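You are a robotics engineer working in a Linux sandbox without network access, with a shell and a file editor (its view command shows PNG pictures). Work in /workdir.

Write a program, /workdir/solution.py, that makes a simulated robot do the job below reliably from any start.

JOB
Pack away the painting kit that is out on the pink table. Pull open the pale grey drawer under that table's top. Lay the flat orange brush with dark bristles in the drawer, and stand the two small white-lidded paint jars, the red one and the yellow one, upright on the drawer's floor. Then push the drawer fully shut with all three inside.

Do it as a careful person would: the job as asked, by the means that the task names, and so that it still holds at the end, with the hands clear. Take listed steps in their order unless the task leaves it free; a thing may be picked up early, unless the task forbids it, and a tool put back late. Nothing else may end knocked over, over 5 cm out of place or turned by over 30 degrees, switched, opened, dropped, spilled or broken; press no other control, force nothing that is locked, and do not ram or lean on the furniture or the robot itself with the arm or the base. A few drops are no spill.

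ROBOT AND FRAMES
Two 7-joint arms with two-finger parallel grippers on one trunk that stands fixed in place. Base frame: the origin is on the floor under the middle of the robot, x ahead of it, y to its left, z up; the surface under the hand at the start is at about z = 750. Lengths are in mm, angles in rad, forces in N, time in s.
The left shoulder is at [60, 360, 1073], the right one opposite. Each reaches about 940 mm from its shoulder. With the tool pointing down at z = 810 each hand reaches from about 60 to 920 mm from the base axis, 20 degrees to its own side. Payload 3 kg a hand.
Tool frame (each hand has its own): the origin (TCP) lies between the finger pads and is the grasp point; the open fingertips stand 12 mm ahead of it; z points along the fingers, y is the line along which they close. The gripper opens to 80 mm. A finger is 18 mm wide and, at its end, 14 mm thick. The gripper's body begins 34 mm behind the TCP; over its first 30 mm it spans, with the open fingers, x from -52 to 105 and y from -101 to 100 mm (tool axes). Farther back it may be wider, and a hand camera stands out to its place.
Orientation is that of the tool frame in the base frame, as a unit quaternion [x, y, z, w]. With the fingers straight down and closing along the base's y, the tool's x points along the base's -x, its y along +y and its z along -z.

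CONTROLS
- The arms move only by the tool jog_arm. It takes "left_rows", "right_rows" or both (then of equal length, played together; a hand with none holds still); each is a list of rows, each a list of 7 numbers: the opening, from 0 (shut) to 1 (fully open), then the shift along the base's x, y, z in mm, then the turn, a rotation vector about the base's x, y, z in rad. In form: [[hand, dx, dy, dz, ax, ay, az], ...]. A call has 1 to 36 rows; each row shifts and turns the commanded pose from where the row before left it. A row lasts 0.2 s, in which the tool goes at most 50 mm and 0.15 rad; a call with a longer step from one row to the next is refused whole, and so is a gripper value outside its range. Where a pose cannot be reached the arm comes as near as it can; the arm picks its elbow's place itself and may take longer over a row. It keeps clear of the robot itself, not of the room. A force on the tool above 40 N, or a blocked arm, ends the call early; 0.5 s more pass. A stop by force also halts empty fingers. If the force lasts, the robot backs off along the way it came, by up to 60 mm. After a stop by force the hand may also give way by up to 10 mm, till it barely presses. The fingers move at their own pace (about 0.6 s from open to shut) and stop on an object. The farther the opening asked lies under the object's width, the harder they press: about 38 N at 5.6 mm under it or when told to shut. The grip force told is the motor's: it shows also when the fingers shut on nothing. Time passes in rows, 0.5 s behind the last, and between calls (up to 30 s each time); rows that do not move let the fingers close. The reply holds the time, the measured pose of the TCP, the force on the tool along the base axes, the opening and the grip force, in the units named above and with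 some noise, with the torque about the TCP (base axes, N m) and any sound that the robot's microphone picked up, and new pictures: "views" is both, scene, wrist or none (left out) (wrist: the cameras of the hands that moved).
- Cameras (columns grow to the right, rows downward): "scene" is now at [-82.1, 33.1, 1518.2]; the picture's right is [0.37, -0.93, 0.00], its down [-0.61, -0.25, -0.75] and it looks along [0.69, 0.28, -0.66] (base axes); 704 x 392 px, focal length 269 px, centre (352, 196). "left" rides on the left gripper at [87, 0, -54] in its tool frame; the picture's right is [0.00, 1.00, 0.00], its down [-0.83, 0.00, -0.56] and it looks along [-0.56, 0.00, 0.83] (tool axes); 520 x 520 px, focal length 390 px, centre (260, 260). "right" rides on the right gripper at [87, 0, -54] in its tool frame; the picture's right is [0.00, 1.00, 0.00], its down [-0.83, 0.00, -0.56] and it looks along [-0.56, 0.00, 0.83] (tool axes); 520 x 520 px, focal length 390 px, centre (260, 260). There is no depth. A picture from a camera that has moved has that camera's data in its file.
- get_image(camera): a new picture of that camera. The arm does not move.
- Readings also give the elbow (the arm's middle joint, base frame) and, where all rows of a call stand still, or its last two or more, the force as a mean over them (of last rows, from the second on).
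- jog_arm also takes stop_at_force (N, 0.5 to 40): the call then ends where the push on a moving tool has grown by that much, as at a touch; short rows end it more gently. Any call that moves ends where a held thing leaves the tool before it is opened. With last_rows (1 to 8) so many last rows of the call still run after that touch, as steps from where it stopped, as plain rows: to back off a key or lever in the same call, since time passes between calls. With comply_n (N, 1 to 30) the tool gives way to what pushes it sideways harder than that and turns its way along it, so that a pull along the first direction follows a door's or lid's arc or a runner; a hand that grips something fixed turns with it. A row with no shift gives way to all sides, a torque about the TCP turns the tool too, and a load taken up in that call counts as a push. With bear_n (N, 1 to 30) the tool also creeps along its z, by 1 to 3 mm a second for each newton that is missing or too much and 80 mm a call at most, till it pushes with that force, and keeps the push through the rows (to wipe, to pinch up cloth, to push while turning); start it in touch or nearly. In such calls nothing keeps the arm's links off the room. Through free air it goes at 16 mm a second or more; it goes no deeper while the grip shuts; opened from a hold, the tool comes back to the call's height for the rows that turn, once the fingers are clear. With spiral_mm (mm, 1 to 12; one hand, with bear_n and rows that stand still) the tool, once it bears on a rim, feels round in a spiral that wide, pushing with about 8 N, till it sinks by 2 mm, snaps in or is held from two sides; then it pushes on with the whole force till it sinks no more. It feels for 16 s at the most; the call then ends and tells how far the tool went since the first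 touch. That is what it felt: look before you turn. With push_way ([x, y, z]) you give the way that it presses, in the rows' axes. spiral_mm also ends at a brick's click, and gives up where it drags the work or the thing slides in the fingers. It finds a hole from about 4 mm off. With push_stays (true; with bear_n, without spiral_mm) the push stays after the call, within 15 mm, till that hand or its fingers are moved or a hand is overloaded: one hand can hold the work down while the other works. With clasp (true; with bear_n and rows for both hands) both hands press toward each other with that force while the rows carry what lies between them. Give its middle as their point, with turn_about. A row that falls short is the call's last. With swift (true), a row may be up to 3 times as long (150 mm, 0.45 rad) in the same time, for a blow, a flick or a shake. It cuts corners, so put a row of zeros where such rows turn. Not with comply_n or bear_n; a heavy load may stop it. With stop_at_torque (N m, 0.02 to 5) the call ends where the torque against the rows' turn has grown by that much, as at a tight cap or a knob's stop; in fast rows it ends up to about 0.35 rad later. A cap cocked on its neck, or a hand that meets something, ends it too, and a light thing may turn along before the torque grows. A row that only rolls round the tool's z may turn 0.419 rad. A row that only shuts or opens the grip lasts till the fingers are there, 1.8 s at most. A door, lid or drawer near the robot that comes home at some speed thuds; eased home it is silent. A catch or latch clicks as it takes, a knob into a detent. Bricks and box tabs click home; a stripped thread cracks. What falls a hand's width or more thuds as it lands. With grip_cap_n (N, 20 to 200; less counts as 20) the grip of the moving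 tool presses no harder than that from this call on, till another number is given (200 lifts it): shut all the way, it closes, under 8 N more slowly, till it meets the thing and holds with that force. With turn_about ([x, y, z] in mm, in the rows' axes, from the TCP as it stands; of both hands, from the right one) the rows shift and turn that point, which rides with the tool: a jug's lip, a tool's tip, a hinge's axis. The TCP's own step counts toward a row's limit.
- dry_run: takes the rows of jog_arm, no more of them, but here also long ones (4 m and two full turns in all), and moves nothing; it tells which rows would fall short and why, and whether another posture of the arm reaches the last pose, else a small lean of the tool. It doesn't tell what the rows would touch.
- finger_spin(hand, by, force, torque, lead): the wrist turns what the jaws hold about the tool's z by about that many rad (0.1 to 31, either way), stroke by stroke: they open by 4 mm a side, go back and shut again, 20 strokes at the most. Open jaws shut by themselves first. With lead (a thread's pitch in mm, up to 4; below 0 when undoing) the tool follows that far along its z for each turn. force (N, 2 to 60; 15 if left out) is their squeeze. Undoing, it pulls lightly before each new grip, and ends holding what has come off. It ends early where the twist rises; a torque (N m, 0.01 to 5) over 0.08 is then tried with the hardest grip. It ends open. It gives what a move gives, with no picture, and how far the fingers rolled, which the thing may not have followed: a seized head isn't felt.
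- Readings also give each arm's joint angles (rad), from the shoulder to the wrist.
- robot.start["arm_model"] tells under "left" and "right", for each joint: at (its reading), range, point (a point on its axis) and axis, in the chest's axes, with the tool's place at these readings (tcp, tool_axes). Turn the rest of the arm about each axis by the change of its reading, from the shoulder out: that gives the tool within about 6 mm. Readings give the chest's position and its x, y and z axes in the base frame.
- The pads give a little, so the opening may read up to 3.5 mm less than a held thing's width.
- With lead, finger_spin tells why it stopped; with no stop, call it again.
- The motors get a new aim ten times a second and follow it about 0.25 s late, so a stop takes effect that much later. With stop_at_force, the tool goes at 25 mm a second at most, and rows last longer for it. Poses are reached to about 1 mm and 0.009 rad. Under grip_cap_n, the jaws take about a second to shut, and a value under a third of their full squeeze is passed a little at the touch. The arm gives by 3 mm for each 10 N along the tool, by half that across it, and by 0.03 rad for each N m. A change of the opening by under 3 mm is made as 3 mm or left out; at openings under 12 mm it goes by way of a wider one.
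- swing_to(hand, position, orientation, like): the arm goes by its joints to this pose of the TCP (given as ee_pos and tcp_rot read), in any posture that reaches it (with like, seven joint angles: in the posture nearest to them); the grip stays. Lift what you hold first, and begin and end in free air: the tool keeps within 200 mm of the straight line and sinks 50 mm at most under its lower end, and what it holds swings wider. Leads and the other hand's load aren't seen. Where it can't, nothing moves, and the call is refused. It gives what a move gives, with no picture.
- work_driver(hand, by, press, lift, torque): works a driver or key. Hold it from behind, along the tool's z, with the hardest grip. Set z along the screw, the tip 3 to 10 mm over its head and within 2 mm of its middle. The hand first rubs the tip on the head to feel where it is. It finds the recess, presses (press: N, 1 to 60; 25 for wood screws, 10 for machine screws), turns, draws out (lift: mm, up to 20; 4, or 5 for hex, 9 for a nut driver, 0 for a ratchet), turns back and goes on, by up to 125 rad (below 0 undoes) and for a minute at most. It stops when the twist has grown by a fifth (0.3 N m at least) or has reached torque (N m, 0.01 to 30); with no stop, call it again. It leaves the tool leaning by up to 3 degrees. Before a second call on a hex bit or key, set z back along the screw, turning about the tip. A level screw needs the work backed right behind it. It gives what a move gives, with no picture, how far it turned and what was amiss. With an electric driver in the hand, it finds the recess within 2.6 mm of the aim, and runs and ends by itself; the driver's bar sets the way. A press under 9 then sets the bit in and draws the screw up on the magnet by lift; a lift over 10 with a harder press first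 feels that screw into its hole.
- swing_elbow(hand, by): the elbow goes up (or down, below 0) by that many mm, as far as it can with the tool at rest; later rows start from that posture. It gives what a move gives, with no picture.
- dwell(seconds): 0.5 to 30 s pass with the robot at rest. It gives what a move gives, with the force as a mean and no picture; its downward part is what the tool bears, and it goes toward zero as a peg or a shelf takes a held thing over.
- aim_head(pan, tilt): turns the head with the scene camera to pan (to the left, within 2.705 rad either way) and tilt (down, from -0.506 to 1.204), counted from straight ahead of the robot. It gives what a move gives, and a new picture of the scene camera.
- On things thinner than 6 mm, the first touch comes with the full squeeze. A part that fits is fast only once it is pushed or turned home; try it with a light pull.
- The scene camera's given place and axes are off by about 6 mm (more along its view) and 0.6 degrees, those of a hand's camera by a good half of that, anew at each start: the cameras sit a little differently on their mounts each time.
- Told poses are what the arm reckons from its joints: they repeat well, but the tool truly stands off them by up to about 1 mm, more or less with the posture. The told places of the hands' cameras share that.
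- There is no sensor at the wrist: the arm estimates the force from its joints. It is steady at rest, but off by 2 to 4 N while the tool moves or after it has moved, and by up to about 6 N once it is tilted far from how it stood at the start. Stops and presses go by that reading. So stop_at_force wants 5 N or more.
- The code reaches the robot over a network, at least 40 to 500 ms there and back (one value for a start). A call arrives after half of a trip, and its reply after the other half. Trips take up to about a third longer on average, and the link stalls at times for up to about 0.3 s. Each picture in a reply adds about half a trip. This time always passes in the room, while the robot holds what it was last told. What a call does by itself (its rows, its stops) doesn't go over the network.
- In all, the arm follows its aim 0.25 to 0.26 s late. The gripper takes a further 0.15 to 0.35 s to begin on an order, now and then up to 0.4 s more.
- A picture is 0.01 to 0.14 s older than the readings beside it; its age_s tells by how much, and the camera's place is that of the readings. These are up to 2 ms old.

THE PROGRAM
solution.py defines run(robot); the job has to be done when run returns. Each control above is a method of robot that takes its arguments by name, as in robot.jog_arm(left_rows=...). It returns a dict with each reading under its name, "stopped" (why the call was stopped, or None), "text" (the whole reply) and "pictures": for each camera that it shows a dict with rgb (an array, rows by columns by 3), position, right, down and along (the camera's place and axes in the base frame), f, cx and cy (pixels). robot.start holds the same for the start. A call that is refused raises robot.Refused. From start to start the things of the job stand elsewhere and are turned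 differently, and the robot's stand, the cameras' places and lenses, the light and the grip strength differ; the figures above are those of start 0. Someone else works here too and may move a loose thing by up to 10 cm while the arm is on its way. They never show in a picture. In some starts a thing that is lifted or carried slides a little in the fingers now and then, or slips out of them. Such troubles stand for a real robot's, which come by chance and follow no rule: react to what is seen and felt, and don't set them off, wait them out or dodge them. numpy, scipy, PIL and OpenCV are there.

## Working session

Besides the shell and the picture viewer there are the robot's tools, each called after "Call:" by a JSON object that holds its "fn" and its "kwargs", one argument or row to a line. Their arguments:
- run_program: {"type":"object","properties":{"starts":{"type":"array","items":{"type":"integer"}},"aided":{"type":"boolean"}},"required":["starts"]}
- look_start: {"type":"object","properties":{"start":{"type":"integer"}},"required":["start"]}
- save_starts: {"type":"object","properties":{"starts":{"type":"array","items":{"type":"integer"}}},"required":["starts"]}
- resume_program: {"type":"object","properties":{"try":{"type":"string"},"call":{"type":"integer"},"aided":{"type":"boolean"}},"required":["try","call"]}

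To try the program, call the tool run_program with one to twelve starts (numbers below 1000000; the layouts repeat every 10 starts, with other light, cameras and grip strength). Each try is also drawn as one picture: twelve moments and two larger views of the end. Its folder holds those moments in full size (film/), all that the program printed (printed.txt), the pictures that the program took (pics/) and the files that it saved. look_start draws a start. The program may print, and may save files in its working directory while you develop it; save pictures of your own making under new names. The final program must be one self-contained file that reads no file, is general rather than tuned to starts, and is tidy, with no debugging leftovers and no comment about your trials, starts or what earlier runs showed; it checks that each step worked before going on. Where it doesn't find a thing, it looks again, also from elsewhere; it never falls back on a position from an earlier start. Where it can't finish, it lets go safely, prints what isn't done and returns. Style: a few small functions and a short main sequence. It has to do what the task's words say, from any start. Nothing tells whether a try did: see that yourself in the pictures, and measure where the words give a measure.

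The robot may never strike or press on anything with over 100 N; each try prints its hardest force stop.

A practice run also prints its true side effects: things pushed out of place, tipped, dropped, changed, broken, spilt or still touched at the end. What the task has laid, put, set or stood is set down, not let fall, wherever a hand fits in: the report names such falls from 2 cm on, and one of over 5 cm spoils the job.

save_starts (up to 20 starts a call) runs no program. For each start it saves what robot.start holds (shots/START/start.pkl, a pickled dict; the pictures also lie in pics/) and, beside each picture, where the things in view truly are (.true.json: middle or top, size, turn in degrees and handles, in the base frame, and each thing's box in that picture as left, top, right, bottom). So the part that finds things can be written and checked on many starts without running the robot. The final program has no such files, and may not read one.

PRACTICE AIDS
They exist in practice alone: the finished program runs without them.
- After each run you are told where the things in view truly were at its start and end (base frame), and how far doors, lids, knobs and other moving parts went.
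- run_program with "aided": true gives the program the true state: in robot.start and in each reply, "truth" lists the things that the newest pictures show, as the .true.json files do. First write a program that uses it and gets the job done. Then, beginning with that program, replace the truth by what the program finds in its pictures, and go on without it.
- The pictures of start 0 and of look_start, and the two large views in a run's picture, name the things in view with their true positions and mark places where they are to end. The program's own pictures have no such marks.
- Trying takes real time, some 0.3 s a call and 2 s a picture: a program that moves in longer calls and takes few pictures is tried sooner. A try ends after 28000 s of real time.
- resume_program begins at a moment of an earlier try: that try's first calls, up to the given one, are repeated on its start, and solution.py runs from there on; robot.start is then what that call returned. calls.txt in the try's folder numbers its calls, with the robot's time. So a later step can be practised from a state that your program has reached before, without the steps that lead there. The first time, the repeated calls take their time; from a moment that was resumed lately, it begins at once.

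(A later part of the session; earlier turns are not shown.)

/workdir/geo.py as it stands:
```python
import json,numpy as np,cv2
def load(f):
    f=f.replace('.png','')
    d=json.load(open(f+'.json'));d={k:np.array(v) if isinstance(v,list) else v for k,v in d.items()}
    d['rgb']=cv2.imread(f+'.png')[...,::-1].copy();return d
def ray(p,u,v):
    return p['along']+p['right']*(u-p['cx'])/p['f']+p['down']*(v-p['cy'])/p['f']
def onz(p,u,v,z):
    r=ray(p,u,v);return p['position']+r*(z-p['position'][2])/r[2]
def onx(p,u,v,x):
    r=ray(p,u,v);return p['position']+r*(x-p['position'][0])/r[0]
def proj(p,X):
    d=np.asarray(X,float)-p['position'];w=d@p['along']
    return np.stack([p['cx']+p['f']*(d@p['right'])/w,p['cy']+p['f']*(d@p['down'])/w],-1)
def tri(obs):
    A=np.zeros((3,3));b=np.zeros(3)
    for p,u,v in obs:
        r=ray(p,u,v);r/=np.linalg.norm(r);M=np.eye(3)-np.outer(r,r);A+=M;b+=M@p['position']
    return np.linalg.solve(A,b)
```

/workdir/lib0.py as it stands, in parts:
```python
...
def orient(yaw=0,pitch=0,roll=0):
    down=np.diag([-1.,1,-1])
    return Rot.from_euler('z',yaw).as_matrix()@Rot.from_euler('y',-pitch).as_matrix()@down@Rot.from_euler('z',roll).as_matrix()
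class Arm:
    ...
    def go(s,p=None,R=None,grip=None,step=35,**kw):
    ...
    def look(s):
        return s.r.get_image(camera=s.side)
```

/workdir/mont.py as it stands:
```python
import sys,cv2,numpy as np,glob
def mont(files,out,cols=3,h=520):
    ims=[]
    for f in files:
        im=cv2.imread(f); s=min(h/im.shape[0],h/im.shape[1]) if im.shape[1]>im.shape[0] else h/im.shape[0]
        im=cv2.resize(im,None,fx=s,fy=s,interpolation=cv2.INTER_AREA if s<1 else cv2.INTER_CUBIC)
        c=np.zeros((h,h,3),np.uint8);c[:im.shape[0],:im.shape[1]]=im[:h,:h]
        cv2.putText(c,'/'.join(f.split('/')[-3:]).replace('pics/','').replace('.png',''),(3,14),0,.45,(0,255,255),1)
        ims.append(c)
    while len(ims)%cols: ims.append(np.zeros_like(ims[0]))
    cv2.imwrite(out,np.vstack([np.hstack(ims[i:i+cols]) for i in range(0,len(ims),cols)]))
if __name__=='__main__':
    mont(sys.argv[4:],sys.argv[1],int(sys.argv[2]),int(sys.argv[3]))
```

```bash
cd /workdir; cat > kin.py <<'E'
import numpy as np,pickle
from scipy.spatial.transform import Rotation as Rot
from scipy.optimize import least_squares
from lib0 import orient
S=pickle.load(open('/workdir/shots/0/start.pkl','rb'))
class K:
    def __init__(s,side):
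        m=S['arm_model'][side];s.at=np.array(m['at']);s.rng=np.array(m['range']);o=np.array([0,0,1073.])
        s.pt=np.array(m['point'])+o;s.ax=np.array(m['axis']);s.ax/=np.linalg.norm(s.ax,axis=1)[:,None];s.tcp=np.array(m['tcp'])+o;s.R=np.array(m['tool_axes']).T
    def fk(s,q):
        R=np.eye(3);t=np.zeros(3);P=[];A=[]
        Rs=Rot.from_rotvec(s.ax*(q-s.at)[:,None]).as_matrix()
        for i in range(7):
            P.append(R@s.pt[i]+t);A.append(R@s.ax[i])
            t=t+R@(s.pt[i]-Rs[i]@s.pt[i]);R=R@Rs[i]
        return R@s.tcp+t,R@s.R,np.array(P),np.array(A)
    def ik(s,p,R,q0,margin=.05,it=60):
        q=np.array(q0,float)
        for _ in range(it):
            x,Rx,P,A=s.fk(q)
            e=np.r_[(p-x)/300,Rot.from_matrix(R@Rx.T).as_rotvec()]
            if np.linalg.norm(e)<1e-3:return q,True
            J=np.vstack([np.cross(A,x-P).T/300,A.T])
            free=np.ones(7,bool)
            for k in range(3):
                Jf=J*free
                dq=Jf.T@np.linalg.solve(Jf@Jf.T+1e-3*np.eye(6),e)
                bad=((q<=s.rng[:,0]+margin+1e-6)&(dq<0))|((q>=s.rng[:,1]-margin-1e-6)&(dq>0))
                if not bad.any():break
                free&=~bad
            dq*=min(1,.4/max(1e-9,np.abs(dq).max()))
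            q=np.clip(q+dq,s.rng[:,0]+margin,s.rng[:,1]-margin)
        return q,False
    def all(s,p,R,n=30,margin=.05,seed=0):
        g=np.random.default_rng(seed);out=[]
        for _ in range(n):
            q,ok=s.ik(np.array(p,float),R,g.uniform(s.rng[:,0],s.rng[:,1]),margin)
            if ok:out.append(q)
        return out
    def marg(s,q): return np.minimum(q-s.rng[:,0],s.rng[:,1]-q).min()
E
cat > t1.py <<'E'
from kin import *
np.set_printoptions(precision=2,suppress=True,linewidth=200)
for side in ['left','right']:
    k=K(side)
    for name,p,yaw in [('0',[623,142,712],0),('3',[573,242,712],0),('9',[573,92,712],0),('6',[541,-269,712],-np.pi/4)]:
        for pitch in [.8,1.2,1.57]:
            sol=k.all(p,orient(yaw,pitch,np.pi/2),20)+k.all(p,orient(yaw,pitch,-np.pi/2),20)
            sol=[q for q in sol if k.fk(q)[2][3][2]>900]
            sol.sort(key=lambda q:-k.marg(q))
            print(side,name,pitch,len(sol),*( (sol[0],round(k.marg(sol[0]),2),k.fk(sol[0])[2][3].round(),k.fk(sol[0])[2][4].round()) if sol else ()))
E
python3 t1.py; python3 -c "
from geo import *
p=load('shots/8/pics/000_scene');cv2.imwrite('v/m.png',cv2.resize(p['rgb'][...,::-1],None,fx=2,fy=2,interpolation=cv2.INTER_CUBIC))
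for u,v in [(235,288),(470,278),(556,385),(280,55),(254,165),(558,148),(225,295),(470,72)]: print(u,v,onz(p,u,v,745).round())
"
```

```text
left 0 0.8 18 [ 0.08  0.81  0.29  1.99 -2.46  0.57 -2.13] 0.4 [ 341.  313. 1233.] [527. 188. 910.]
left 0 1.2 15 [-1.81 -1.16  2.37  2.   -2.46  0.6  -1.08] 0.4 [ 191.   70. 1146.] [458. 101. 860.]
left 0 1.57 17 [ 1.16  1.15 -0.52  2.03 -2.26  1.19 -1.29] 0.58 [ 224.   85. 1138.] [416. 118. 797.]
left 3 0.8 13 [-0.56  0.87  0.68  2.28 -2.72  0.76  0.84] 0.14 [ 326.  467. 1229.] [470. 301. 903.]
left 3 1.2 16 [-1.83 -1.1   2.4   2.29 -2.62  0.84 -0.92] 0.24 [ 194.   76. 1164.] [405. 189. 852.]
left 3 1.57 17 [ 1.28  1.22 -0.61  2.27 -2.27  1.26 -1.02] 0.51 [ 197.   67. 1118.] [366. 196. 787.]
left 9 0.8 15 [ 0.33  0.76  0.18  2.06 -2.35  0.6  -2.02] 0.51 [ 316.  256. 1247.] [480. 130. 913.]
left 9 1.2 15 [ 1.31  1.   -0.62  2.08 -2.3   0.7  -1.32] 0.56 [ 183.   80. 1186.] [411.  71. 867.]
left 9 1.57 18 [ 1.18  1.07 -0.39  2.08 -2.18  1.27 -1.4 ] 0.66 [ 208.   82. 1159.] [366.  77. 799.]
left 6 0.8 25 [ 0.88  1.28 -0.1   1.06 -1.85 -0.02 -2.74] 0.45 [ 274.  114. 1087.] [ 510. -123.  881.]
left 6 1.2 12 [ 1.49  1.43 -0.77  1.19 -2.8   0.36 -0.99] 0.06 [ 143.   45. 1058.] [ 389. -186.  855.]
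left 6 1.57 16 [-1.52 -1.59  2.26  1.3  -2.37  0.76 -1.11] 0.14 [ 108.   42. 1015.] [ 367. -150.  791.]
right 0 0.8 20 [ 1.03  1.14 -0.37  1.41 -1.2   0.31 -2.65] 0.59 [ 249. -101. 1135.] [504.  64. 886.]
right 0 1.2 18 [ 1.12  1.19 -0.36  1.39 -1.74  0.67 -2.08] 0.54 [ 227.  -83. 1119.] [458.  99. 859.]
right 0 1.57 16 [ 0.66  1.31  0.33  1.38 -2.43  1.43 -2.11] 0.42 [ 301. -140. 1079.] [416.  97. 788.]
right 3 0.8 19 [ 1.09  1.24 -0.25  1.18 -1.02  0.53 -2.81] 0.49 [ 229.  -82. 1100.] [445. 159. 877.]
right 3 1.2 17 [ 1.17  1.31 -0.26  1.14 -1.52  0.79 -2.33] 0.42 [ 208.  -69. 1078.] [403. 181. 847.]
right 3 1.57 16 [ 1.22  1.47 -0.27  1.   -1.72  1.13 -2.16] 0.26 [ 192.  -65. 1025.] [366. 193. 785.]
right 9 0.8 26 [ 0.4   1.    0.44  1.71 -1.98  0.78 -2.42] 0.73 [ 329. -210. 1181.] [465.  26. 898.]
right 9 1.2 18 [ 1.19  1.05 -0.36  1.7  -1.89  0.74 -1.88] 0.68 [ 203.  -81. 1165.] [411.  65. 865.]
right 9 1.57 16 [ 1.25  1.18 -0.33  1.65 -1.93  1.16 -1.76] 0.54 [ 188.  -63. 1120.] [366.  76. 799.]
right 6 0.8 22 [ 1.03  0.84 -0.68  2.25 -1.59  0.29 -1.79] 0.79 [ 248. -150. 1238.] [ 465. -220.  918.]
right 6 1.2 18 [ 1.05  0.89 -0.51  2.23 -1.58  0.81 -1.65] 0.81 [ 241. -128. 1216.] [ 422. -160.  869.]
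right 6 1.57 15 [ 0.63  0.98 -0.01  2.12 -1.73  1.55 -1.61] 0.75 [ 310. -179. 1180.] [ 392. -125.  800.]
235 288 [149. 303. 745.]
470 278 [ 129. -357.  745.]
556 385 [-128. -474.  745.]
280 55 [1404.  280.  745.]
254 165 [605. 312. 745.]
558 148 [ 607. -871.  745.]
225 295 [132. 327. 745.]
470 72 [1163. -702.  745.]
```

View /workdir/v/m.png

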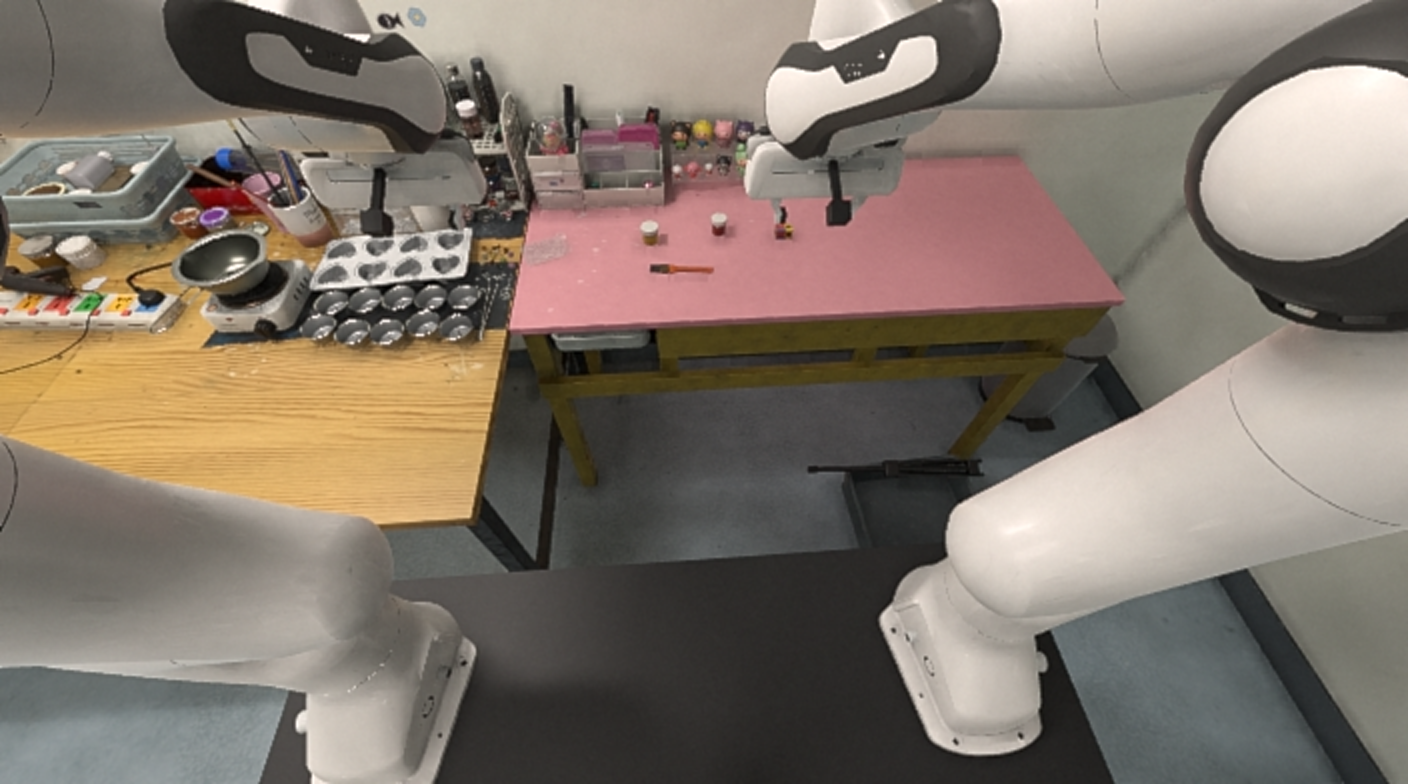

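```bash
cd /workdir; cat lib0.py > solution.py; cat >> solution.py <<'E'
def run(robot):
    L=Arm(robot,'left',robot.start);A=Arm(robot,'right',robot.start)
    L.go([450,450,1050])
    A.go([500,0,900],orient(0,0,-np.pi/2))
    A.go([520,100,850],orient(0,0.8,-np.pi/2))
    A.go([540,140,760],orient(0,np.pi/2,-np.pi/2));A.look()
    A.go([570,140,712],orient(0,np.pi/2,-np.pi/2),grip=.2);A.look()
    A.go([595,140,712]);A.look()
    A.go([595,140,670]);A.look()
    A.go([595,60,712],grip=1);A.look()
    A.go([595,60,680],grip=1);A.look()
    A.go([595,60,760],grip=1);A.look()
    A.go([570,140,712],grip=.2)
    r=robot.aim_head(pan=0.1,tilt=.85)
E
```

```text
(no output)
```

Call:
{"fn": "run_program", "kwargs": {
  "starts": [0],
  "aided": true
}}

```text
start 0: the program ran to its end; ended at 20 s after 19 calls; force stops 0; side effects: none; picture: runs/003_start0/film.png
truly, at the start (base frame, mm): pink table drawer middle [777.0, 137.0, 675.0], slid to 0.0 (shut 0.0, open 210.0); orange flat brush middle [780.0, 10.0, 753.0], turned -63.0 degrees; red paint jar middle [880.0, -120.0, 768.0], turned -90.0 degrees; yellow paint jar middle [860.0, 30.0, 768.0], turned -90.0 degrees; candle tin middle [609.0, 388.0, 763.0], turned -90.0 degrees; steel tweezers middle [668.0, 342.0, 754.0], turned 1.0 degrees; tweezers leaf middle [655.0, 350.0, 755.0], turned to -0.0 degrees (shut 6.0, open 0.0); curled wax shaving middle [703.0, 317.0, 751.0], turned -67.0 degrees; curled wax shaving middle [709.0, 326.0, 751.0], turned -42.0 degrees; curled wax shaving middle [716.0, 317.0, 751.0], turned 55.0 degrees; candle tin middle [687.0, 389.0, 763.0], turned -90.0 degrees; curled wax shaving middle [727.0, 329.0, 751.0], turned -2.0 degrees; candle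 tin middle [622.0, 450.0, 763.0], turned -90.0 degrees; boxed eraser middle [860.0, -260.0, 762.0], turned -90.0 degrees; curled wax shaving middle [728.0, 365.0, 751.0], turned 53.0 degrees; red paint jar lid middle [880.0, -120.0, 784.0], turned -90.0 degrees
truly, at the end (base frame, mm): pink table drawer middle [777.0, 137.0, 675.0], slid to 0.0 (shut 0.0, open 210.0); orange flat brush middle [780.0, 10.0, 753.0], turned -63.0 degrees; red paint jar middle [880.0, -120.0, 768.0], turned -90.0 degrees; yellow paint jar middle [860.0, 30.0, 768.0], turned -90.0 degrees; steel tweezers middle [668.0, 342.0, 754.0], turned 1.0 degrees; curled wax shaving middle [703.0, 317.0, 751.0], turned -67.0 degrees; tweezers leaf middle [655.0, 350.0, 755.0], turned to -0.0 degrees (shut 6.0, open 0.0); curled wax shaving middle [716.0, 317.0, 751.0], turned 55.0 degrees; curled wax shaving middle [709.0, 326.0, 751.0], turned -42.0 degrees; curled wax shaving middle [727.0, 329.0, 751.0], turned -2.0 degrees; candle tin middle [609.0, 388.0, 763.0], turned -90.0 degrees; curled wax shaving middle [728.0, 365.0, 751.0], turned 53.0 degrees; curled wax shaving middle [765.0, 336.0, 751.0], turned 45.0 degrees; candle tin middle [687.0, 389.0, 763.0], turned -90.0 degrees; curled wax shaving middle [763.0, 346.0, 751.0], turned 50.0 degrees; pink glass bead middle [794.0, 317.0, 757.0], turned -50.0 degrees
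truly, parts that move: pink table drawer slides from 0 (shut) to 210 (open) mm: 0 at the start, 0 to 0 on the way, 0 at the end; tweezers leaf turns from 6 (shut) to 0 (open) degrees: -0 at the start, -0 to -0 on the way, -0 at the end
t=2.0 left p=[450.3, 450.7, 1049.4] F=[1.8, -0.7, -0.8] w=80.1 g=0.0 q=[-0.063, -0.431, -0.161, 2.567, -0.077, 1.002, -0.169] stop=None
t=5.2 right p=[499.3, 0.3, 900.4] F=[0.7, -0.3, 3.8] w=80.1 g=0.1 q=[0.339, 0.319, 0.351, 2.147, -0.166, 0.705, -0.766] stop=None
t=7.2 right p=[520.9, 99.6, 850.2] F=[0.3, -0.2, 4.2] w=80.1 g=0.1 q=[1.023, 0.559, -0.202, 1.983, -1.492, 0.487, 0.648] stop=None
t=9.1 right p=[538.9, 140.2, 760.2] F=[-1.5, -1.3, 3.4] w=80.1 g=0.0 q=[1.319, 1.077, -0.314, 1.681, -1.866, 1.173, 1.279] stop=None
t=10.7 right p=[571.2, 139.2, 711.5] F=[0.1, -1.8, 3.2] w=16.5 g=0.1 q=[1.25, 1.246, -0.305, 1.491, -1.866, 1.157, 1.274] stop=None
t=11.9 right p=[594.7, 139.9, 712.4] F=[-0.6, -2.7, 3.2] w=16.5 g=0.0 q=[1.213, 1.274, -0.318, 1.426, -1.88, 1.126, 1.255] stop=None
t=13.1 right p=[595.4, 140.6, 670.3] F=[-1.7, -2.2, 2.6] w=16.5 g=0.0 q=[1.185, 1.4, -0.298, 1.295, -1.864, 1.141, 1.248] stop=None
t=14.9 right p=[594.4, 59.5, 711.5] F=[0.1, -2.0, 3.9] w=79.7 g=0.0 q=[1.236, 1.185, -0.377, 1.682, -1.97, 1.131, 1.449] stop=None
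t=15.8 right p=[595.5, 60.0, 680.8] F=[-1.5, -2.0, 5.1] w=79.7 g=0.0 q=[1.213, 1.272, -0.358, 1.6, -1.958, 1.147, 1.45] stop=None
t=17.1 right p=[593.9, 60.3, 759.3] F=[-1.6, -2.8, 4.5] w=79.7 g=0.0 q=[1.257, 1.056, -0.4, 1.785, -1.995, 1.114, 1.428] stop=None
t=18.9 right p=[570.6, 139.5, 711.7] F=[0.7, -1.9, 2.7] w=16.0 g=0.0 q=[1.244, 1.244, -0.3, 1.489, -1.864, 1.159, 1.269] stop=None
```

```bash
cd /workdir; python3 mont.py v/m.png 3 520 $(ls runs/003_start0/pics/*right.png | tail -n +2) runs/003_start0/pics/019_scene.png runs/003_start0/film/11*.png
```

```text
[ WARN:0@0.056] global loadsave.cpp:275 findDecoder imread_('runs/003_start0/pics/019_scene.png'): can't open/read file: check file path/integrity
Traceback (most recent call last):
  File "/workdir/mont.py", line 13, in <module>
    mont(sys.argv[4:],sys.argv[1],int(sys.argv[2]),int(sys.argv[3]))
    ~~~~^^^^^^^^^^^^^^^^^^^^^^^^^^^^^^^^^^^^^^^^^^^^^^^^^^^^^^^^^^^^
  File "/workdir/mont.py", line 5, in mont
    im=cv2.imread(f); s=min(h/im.shape[0],h/im.shape[1]) if im.shape[1]>im.shape[0] else h/im.shape[0]
                                                            ^^^^^^^^
AttributeError: 'NoneType' object has no attribute 'shape'
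```

View /workdir/v/m.png

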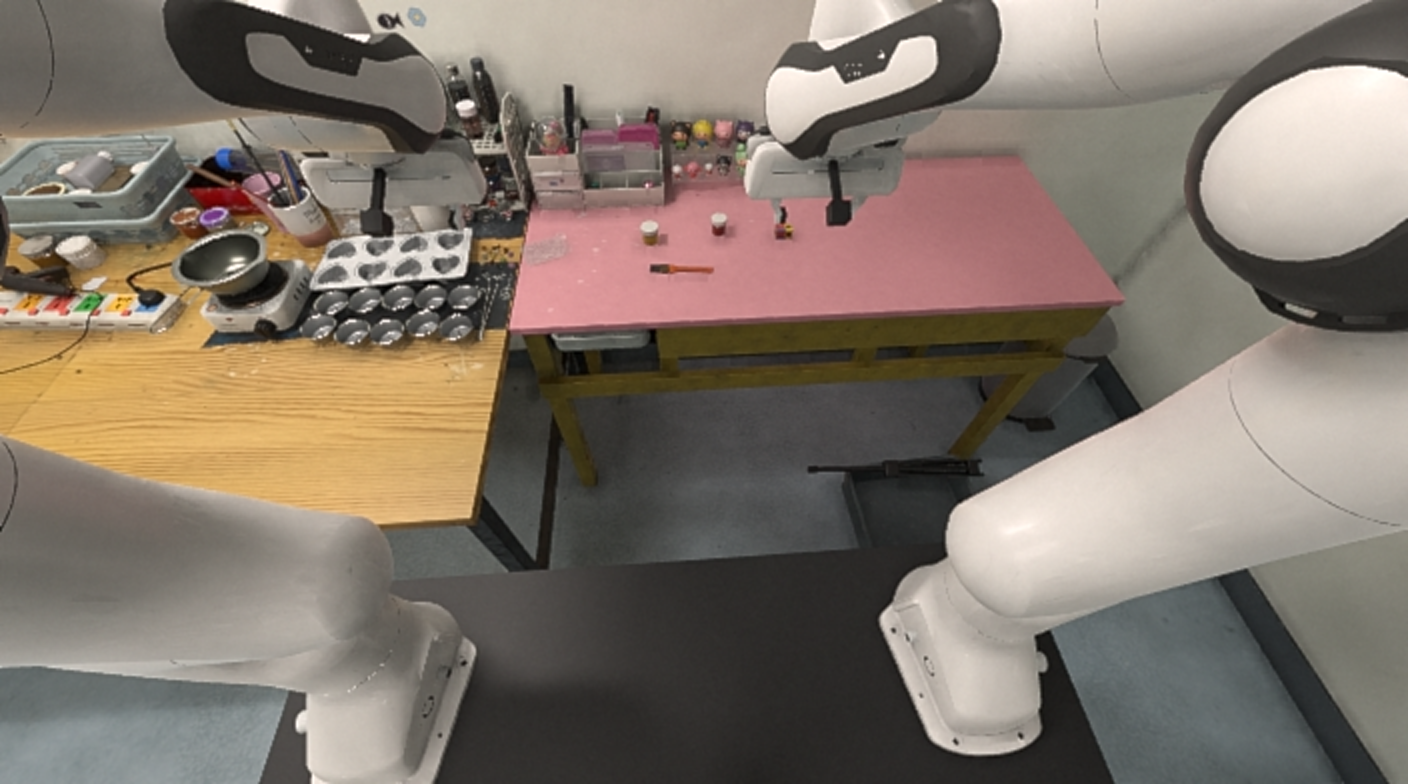

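```bash
cd /workdir; python3 mont.py v/m.png 3 520 $(ls runs/003_start0/pics/*right.png | tail -n +2) $(ls runs/003_start0/pics/*scene.png | tail -1) runs/003_start0/film/11*.png
```

```text
(no output)
```

View /workdir/v/m.png

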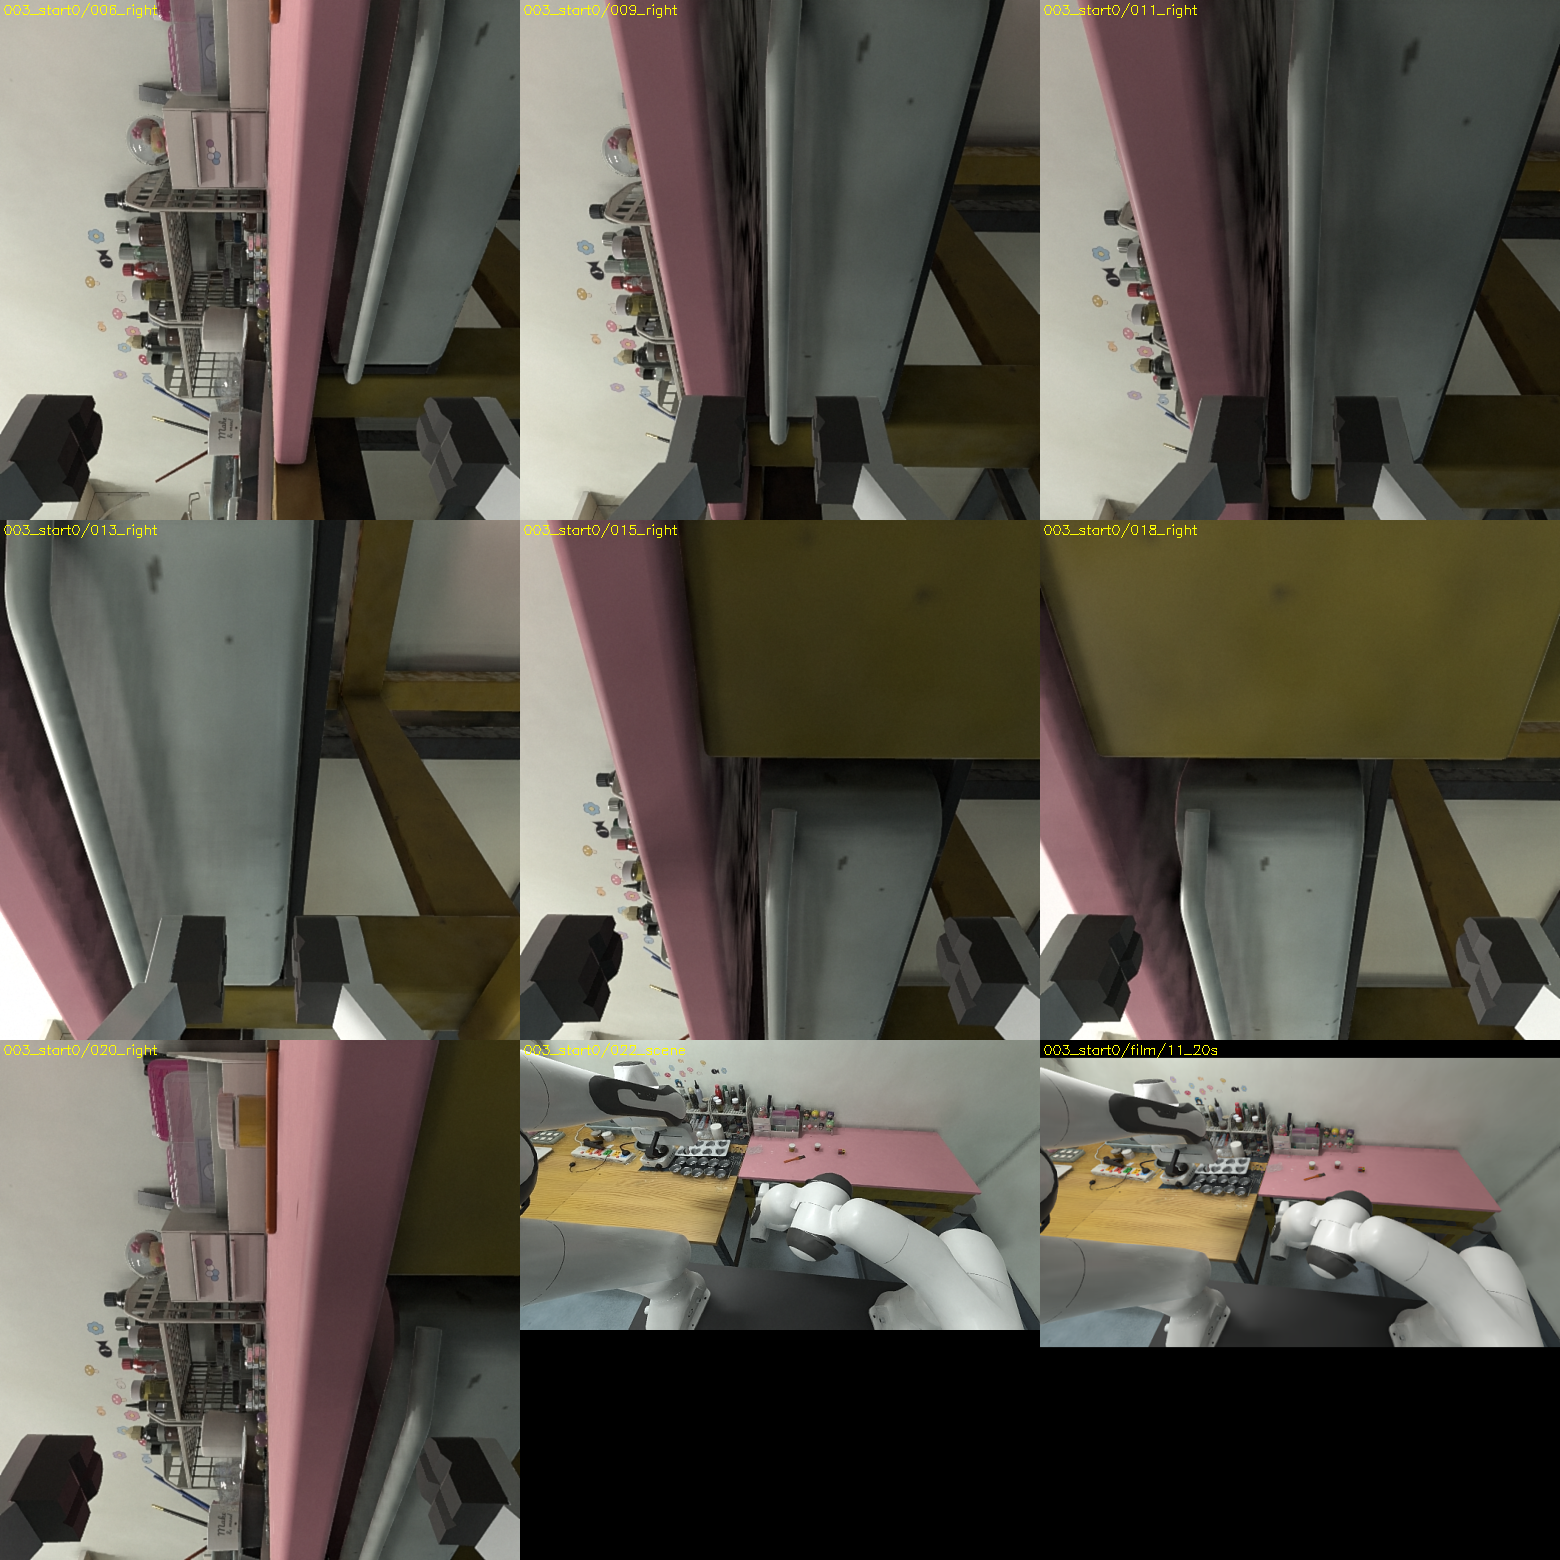

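```bash
cd /workdir; python3 -c "
from geo import *
ims=[]
for n in ['006','009','011','013']:
    p=load(f'runs/003_start0/pics/{n}_right');
    u,v=proj(p,[623,110,712]);print(n,p['position'],p['right'],u,v)
    v=int(v);u0=int(max(0,u-150))
    c=p['rgb'][v-20:v+20,u0:u0+340].astype(float);c=(255*(c/255)**.55).astype(np.uint8)
    c=cv2.resize(c,None,fx=4.5,fy=4.5,interpolation=cv2.INTER_CUBIC)
    c=np.pad(c,((0,0),(0,1530-c.shape[1]),(0,0)))
    for r in range((u0//10+1)*10,u0+340,10):
        x=int((r-u0)*4.5);cv2.line(c,(x,80),(x,90),(255,255,0));cv2.putText(c,str(r),(x-12,76),0,.4,(255,255,0))
    ims.append(c)
p=load('runs/003_start0/pics/011_right');c=(255*(p['rgb'][380:520,90:430]/255)**.55).astype(np.uint8);ims.append(cv2.resize(c,None,fx=4.5,fy=4.5,interpolation=cv2.INTER_CUBIC))
cv2.imwrite('v/m.png',np.vstack(ims)[...,::-1])
"
```

```text
006 [486.3  53.  761. ] [-0.0012 -0.002  -1.    ] 391.0058170043933 178.7095358546951
009 [517.9  53.1 712. ] [ 7.0e-04 -1.5e-03 -1.0e+00] 259.96136312138776 221.7536556098613
011 [540.9  54.  713.2] [ 0.001  -0.0015 -1.    ] 264.70284793797856 261.8524063090649
013 [541.5  54.3 670.5] [ 0.0018 -0.0014 -1.    ] 96.32819129975465 262.3955471517131
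```

View /workdir/v/m.png

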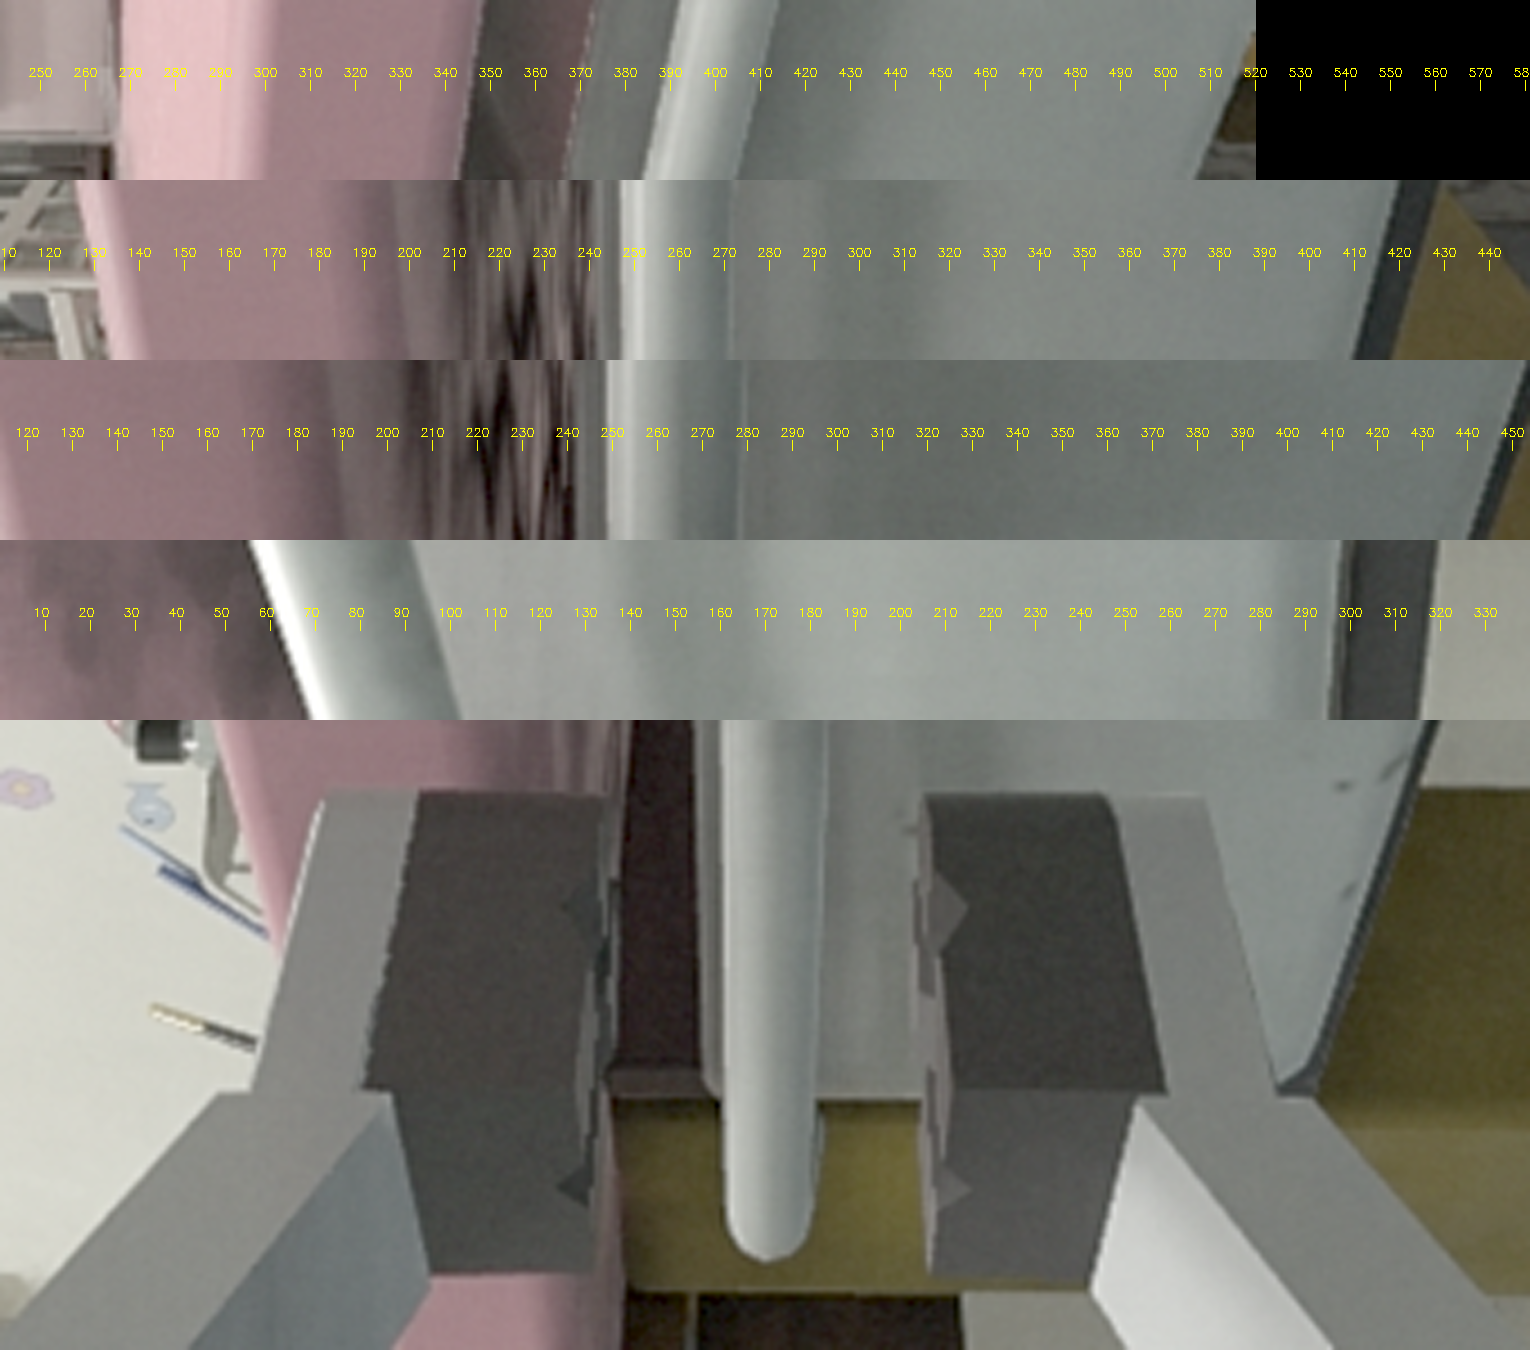

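```bash
cd /workdir; python3 -c "
from geo import *
P=[load(f'runs/003_start0/pics/{n}_right') for n in ['006','009','011','013']]
V=[178,221,261,262]
def t(name,us):
    A=[];b=[]
    for p,v,u in zip(P,V,us):
        if u is None: continue
        r=ray(p,u,v);n=np.array([-r[2],r[0]]);n/=np.linalg.norm(n);A.append(n);b.append(n@p['position'][[0,2]])
    x=np.linalg.lstsq(np.array(A),np.array(b),rcond=None)[0];print(name,x.round(1),(np.array(A)@x-b).round(1))
t('bar top',[388,247,249,63])
t('bar bottom',[409.5,271.5,279,97])
t('bar mid',[398.7,259.2,264,80])
t('wall top',[370,241.5,242,None])
t('table bottom',[346,197,187,None])
t('wall bottom',[514,415,447,297])
"

```

```text
bar top [615.5 715.7] [-0.1  0.1  0.  -0. ]
bar bottom [615.9 708.5] [ 0.4 -0.3 -0.3  0.2]
bar mid [615.7 712.1] [ 0.2 -0.1 -0.1  0.1]
wall top [629.1 718. ] [-0.   0.1 -0.1]
table bottom [616.8 730.2] [-0.   0.2 -0.1]
wall bottom [632.1 660.3] [ 0.3 -0.3 -0.   0.1]
```

```bash
cd /workdir; cat lib0.py > solution.py; cat >> solution.py <<'E'
def run(robot):
    L=Arm(robot,'left',robot.start);A=Arm(robot,'right',robot.start)
    L.go([450,450,1050])
    A.go([500,0,900],orient(0,0,-np.pi/2))
    A.go([520,100,850],orient(0,0.8,-np.pi/2))
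    A.go([540,140,760],orient(0,np.pi/2,-np.pi/2))
    bar=np.array([618,140,712.])
    for al,dz in [(0,0),(0,-3),(0,3),(.2,0),(.35,0),(.35,-3),(.35,3),(.27,0)]:
        R=orient(0,np.pi/2+al,-np.pi/2);z=R[:,2];b=bar+[0,0,dz]
        A.go(b-z*30,R,grip=.22)
        A.go(b-z*25,R)
        A.go(b+z*5,step=3,stop_at_force=7)
        print('   al',al,'dz',dz,'tip past bar',((A.p-b)@z+12).round(1),'side',((A.p-b)@R[:,1]).round(1))
        if (al,dz)!=(.27,0):A.go(b-z*30)
    A.look()
    A.go(A.p-z*1)
    A.go(grip=0);A.look()
    A.go(A.p-[30,0,0],step=5);A.look()
    A.go(A.p-[60,0,0],step=10,comply_n=5);A.look()
    A.go(A.p-[60,0,0],step=10,comply_n=5)
    A.go(A.p-[80,0,0],step=5,comply_n=5,stop_at_force=20);A.look()
    A.go(grip=.3);A.go(A.p-z*25)
    A.go(A.p+[0,0,130],orient(0,1.3,-np.pi/2))
    A.go([480,100,900],orient(0,0,-np.pi/2));A.look()
    A.go([480,100,950],orient(0,0,0),grip=1);A.look()
    A.go([600,140,900],orient(0,0,0));A.look()
    A.go([560,140,830],orient(0,0,0));A.look()
    A.go([500,-200,950],orient(0,0,0))
    r=robot.aim_head(pan=0.1,tilt=.85)
E
```

```text
(no output)
```

Call:
{"fn": "run_program", "kwargs": {
  "starts": [0],
  "aided": true
}}

```text
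start 0: the program ran to its end; ended at 68 s after 59 calls; force stops 0; side effects: table drawer is still touched; picture: runs/004_start0/film.png
truly, at the start (base frame, mm): pink table drawer middle [777.0, 137.0, 675.0], slid to 0.0 (shut 0.0, open 210.0); orange flat brush middle [780.0, 10.0, 753.0], turned -63.0 degrees; red paint jar middle [880.0, -120.0, 768.0], turned -90.0 degrees; yellow paint jar middle [860.0, 30.0, 768.0], turned -90.0 degrees; candle tin middle [609.0, 388.0, 763.0], turned -90.0 degrees; steel tweezers middle [668.0, 342.0, 754.0], turned 1.0 degrees; tweezers leaf middle [655.0, 350.0, 755.0], turned to -0.0 degrees (shut 6.0, open 0.0); curled wax shaving middle [703.0, 317.0, 751.0], turned -67.0 degrees; curled wax shaving middle [709.0, 326.0, 751.0], turned -42.0 degrees; curled wax shaving middle [716.0, 317.0, 751.0], turned 55.0 degrees; candle tin middle [687.0, 389.0, 763.0], turned -90.0 degrees; curled wax shaving middle [727.0, 329.0, 751.0], turned -2.0 degrees; candle tin middle [622.0, 450.0, 763.0], turned -90.0 degrees; boxed eraser middle [860.0, -260.0, 762.0], turned -90.0 degrees; curled wax shaving middle [728.0, 365.0, 751.0], turned 53.0 degrees; red paint jar lid middle [880.0, -120.0, 784.0], turned -90.0 degrees
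truly, at the end (base frame, mm): pink table drawer middle [607.0, 137.0, 675.0], slid to 170.0 (shut 0.0, open 210.0); orange flat brush middle [780.0, 10.0, 753.0], turned -63.0 degrees; floor of the pink table drawer top [580.0, 137.0, 663.0], turned -90.0 degrees; red paint jar middle [880.0, -120.0, 768.0], turned -90.0 degrees; yellow paint jar middle [860.0, 30.0, 768.0], turned -90.0 degrees; steel tweezers middle [668.0, 342.0, 754.0], turned 1.0 degrees; tweezers leaf middle [655.0, 350.0, 755.0], turned to -0.0 degrees (shut 6.0, open 0.0); candle tin middle [609.0, 388.0, 763.0], turned -90.0 degrees; curled wax shaving middle [703.0, 317.0, 751.0], turned -67.0 degrees; curled wax shaving middle [709.0, 326.0, 751.0], turned -42.0 degrees; curled wax shaving middle [716.0, 317.0, 751.0], turned 55.0 degrees; candle tin middle [605.0, 511.0, 763.0], turned -90.0 degrees; candle tin middle [622.0, 450.0, 763.0], turned -90.0 degrees; curled wax shaving middle [727.0, 329.0, 751.0], turned -2.0 degrees; candle tin middle [609.0, 572.0, 763.0], turned -90.0 degrees; candle tin middle [687.0, 389.0, 763.0], turned -90.0 degrees
truly, parts that move: pink table drawer slides from 0 (shut) to 210 (open) mm: 0 at the start, 0 to 173.1 on the way, 170 at the end; tweezers leaf turns from 6 (shut) to 0 (open) degrees: -0 at the start, -0 to -0 on the way, -0 at the end
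276, 1.524, -0.382, 1.218, -1.84, 1.443, 1.293] stop=None
t=44.5 right p=[588.9, 140.5, 703.7] F=[-0.1, -2.9, 1.7] w=17.5 g=0.0 q=[1.271, 1.471, -0.367, 1.269, -1.843, 1.377, 1.302] stop=None
t=45.3 right p=[593.4, 140.4, 705.7] F=[-0.5, -1.7, 1.5] w=17.5 g=0.1 q=[1.265, 1.466, -0.37, 1.269, -1.85, 1.365, 1.292] stop=None
t=47.8 right p=[614.5, 139.5, 711.2] F=[-0.2, -1.8, 3.5] w=17.5 g=0.0 q=[1.232, 1.48, -0.386, 1.222, -1.864, 1.333, 1.278] stop=stopped in row 10 (right hand): the force on the tool changed by as much as was asked; the commanded pose now lies on the row's line, as far along as the tool got
   al 0.27 dz 0 tip past bar 8.4 side -0.2
t=48.7 right p=[613.3, 139.3, 709.9] F=[-0.9, -3.2, 3.7] w=17.5 g=0.0 q=[1.234, 1.482, -0.386, 1.222, -1.862, 1.335, 1.278] stop=None
t=49.9 right p=[613.1, 139.4, 709.6] F=[-0.2, -2.6, 3.2] w=6.5 g=37.8 q=[1.234, 1.482, -0.386, 1.222, -1.862, 1.335, 1.279] stop=None
t=51.9 right p=[586.7, 139.5, 709.5] F=[5.6, -0.4, 3.6] w=6.5 g=37.9 q=[1.283, 1.442, -0.37, 1.309, -1.847, 1.368, 1.306] stop=None
t=53.8 right p=[526.5, 139.8, 709.4] F=[5.6, -1.7, 2.5] w=6.5 g=37.6 q=[1.377, 1.372, -0.33, 1.461, -1.801, 1.445, 1.342] stop=None
t=55.7 right p=[466.5, 139.4, 709.5] F=[6.5, -1.6, 3.6] w=6.5 g=37.7 q=[1.459, 1.318, -0.281, 1.571, -1.745, 1.52, 1.363] stop=None
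t=58.7 right p=[441.2, 139.8, 709.3] F=[-0.3, -1.3, -0.1] w=6.5 g=37.9 q=[0.543, 1.518, 0.679, 1.693, -2.831, 2.187, 0.92] stop=None
t=59.8 right p=[440.7, 140.1, 711.1] F=[-1.4, -2.6, 1.5] w=23.5 g=0.0 q=[0.543, 1.515, 0.681, 1.696, -2.829, 2.189, 0.92] stop=None
t=60.6 right p=[440.6, 140.0, 710.8] F=[-1.3, -2.7, 1.5] w=23.5 g=0.0 q=[0.543, 1.515, 0.681, 1.696, -2.829, 2.189, 0.92] stop=None
t=61.3 right p=[440.7, 140.1, 710.9] F=[-1.2, -2.6, 1.5] w=23.5 g=0.0 q=[0.543, 1.515, 0.681, 1.696, -2.829, 2.189, 0.92] stop=None
t=62.1 right p=[440.7, 140.1, 710.9] F=[-1.3, -2.7, 1.3] w=23.5 g=0.1 q=[0.543, 1.515, 0.681, 1.696, -2.829, 2.189, 0.92] stop=None
t=63.5 right p=[439.2, 140.4, 711.3] F=[-4.0, -2.4, 4.3] w=79.6 g=0.0 q=[0.543, 1.515, 0.682, 1.7, -2.829, 2.19, 0.922] stop=None
t=64.5 right p=[439.2, 140.4, 711.3] F=[-4.0, -2.5, 4.3] w=79.6 g=0.1 q=[0.543, 1.515, 0.682, 1.7, -2.829, 2.19, 0.92] stop=None
t=65.4 right p=[439.3, 140.4, 711.3] F=[-4.0, -2.4, 4.2] w=79.6 g=0.0 q=[0.543, 1.515, 0.682, 1.7, -2.829, 2.19, 0.92] stop=None
t=66.3 right p=[439.3, 140.4, 711.3] F=[-4.0, -2.4, 4.2] w=79.6 g=0.1 q=[0.543, 1.515, 0.682, 1.7, -2.829, 2.19, 0.92] stop=None
```

```bash
cd /workdir; grep -B1 "  al " runs/004_start0/printed.txt | cut -c1-130; python3 mont.py v/m.png 3 420 $(ls runs/004_start0/pics/*right.png | sed -n 2,6p) $(ls runs/004_start0/pics/*scene.png | tail -1)
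```

```text
t=13.6 right p=[609.5, 139.9, 712.0] F=[-3.4, -2.5, 3.3] w=17.5 g=0.3 q=[1.189, 1.297, -0.323, 1.381, -1.887, 1.107, 1.244] stop=s
   al 0 dz 0 tip past bar 3.5 side 0.0
--
t=18.1 right p=[609.7, 139.7, 709.3] F=[0.3, -2.3, 3.8] w=17.5 g=0.1 q=[1.187, 1.304, -0.323, 1.374, -1.887, 1.108, 1.244] stop=st
   al 0 dz -3 tip past bar 3.7 side -0.3
--
t=22.5 right p=[609.6, 140.0, 715.3] F=[-2.2, -1.7, 4.7] w=17.5 g=0.0 q=[1.19, 1.286, -0.326, 1.395, -1.897, 1.101, 1.251] stop=st
   al 0 dz 3 tip past bar 3.6 side -0.3
--
t=27.7 right p=[613.3, 139.6, 710.7] F=[-2.0, -0.2, 3.6] w=17.5 g=0.1 q=[1.22, 1.428, -0.361, 1.271, -1.878, 1.283, 1.274] stop=st
   al 0.2 dz 0 tip past bar 7.1 side 0.3
--
t=32.7 right p=[615.7, 140.9, 711.7] F=[-1.7, -1.3, 2.9] w=17.5 g=0.0 q=[1.225, 1.546, -0.391, 1.141, -1.861, 1.412, 1.271] stop=s
   al 0.35 dz 0 tip past bar 9.7 side -0.5
--
t=37.8 right p=[615.5, 139.9, 708.4] F=[-3.6, -2.6, 1.4] w=17.5 g=0.0 q=[1.227, 1.553, -0.396, 1.14, -1.864, 1.407, 1.278] stop=st
   al 0.35 dz -3 tip past bar 9.4 side -0.3
--
t=42.7 right p=[614.7, 140.5, 713.8] F=[-0.6, -1.9, 3.2] w=17.5 g=0.0 q=[1.232, 1.539, -0.398, 1.154, -1.855, 1.408, 1.274] stop=s
   al 0.35 dz 3 tip past bar 8.5 side -0.0
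--
t=47.8 right p=[614.5, 139.5, 711.2] F=[-0.2, -1.8, 3.5] w=17.5 g=0.0 q=[1.232, 1.48, -0.386, 1.222, -1.864, 1.333, 1.278] stop=st
   al 0.27 dz 0 tip past bar 8.4 side -0.2
```

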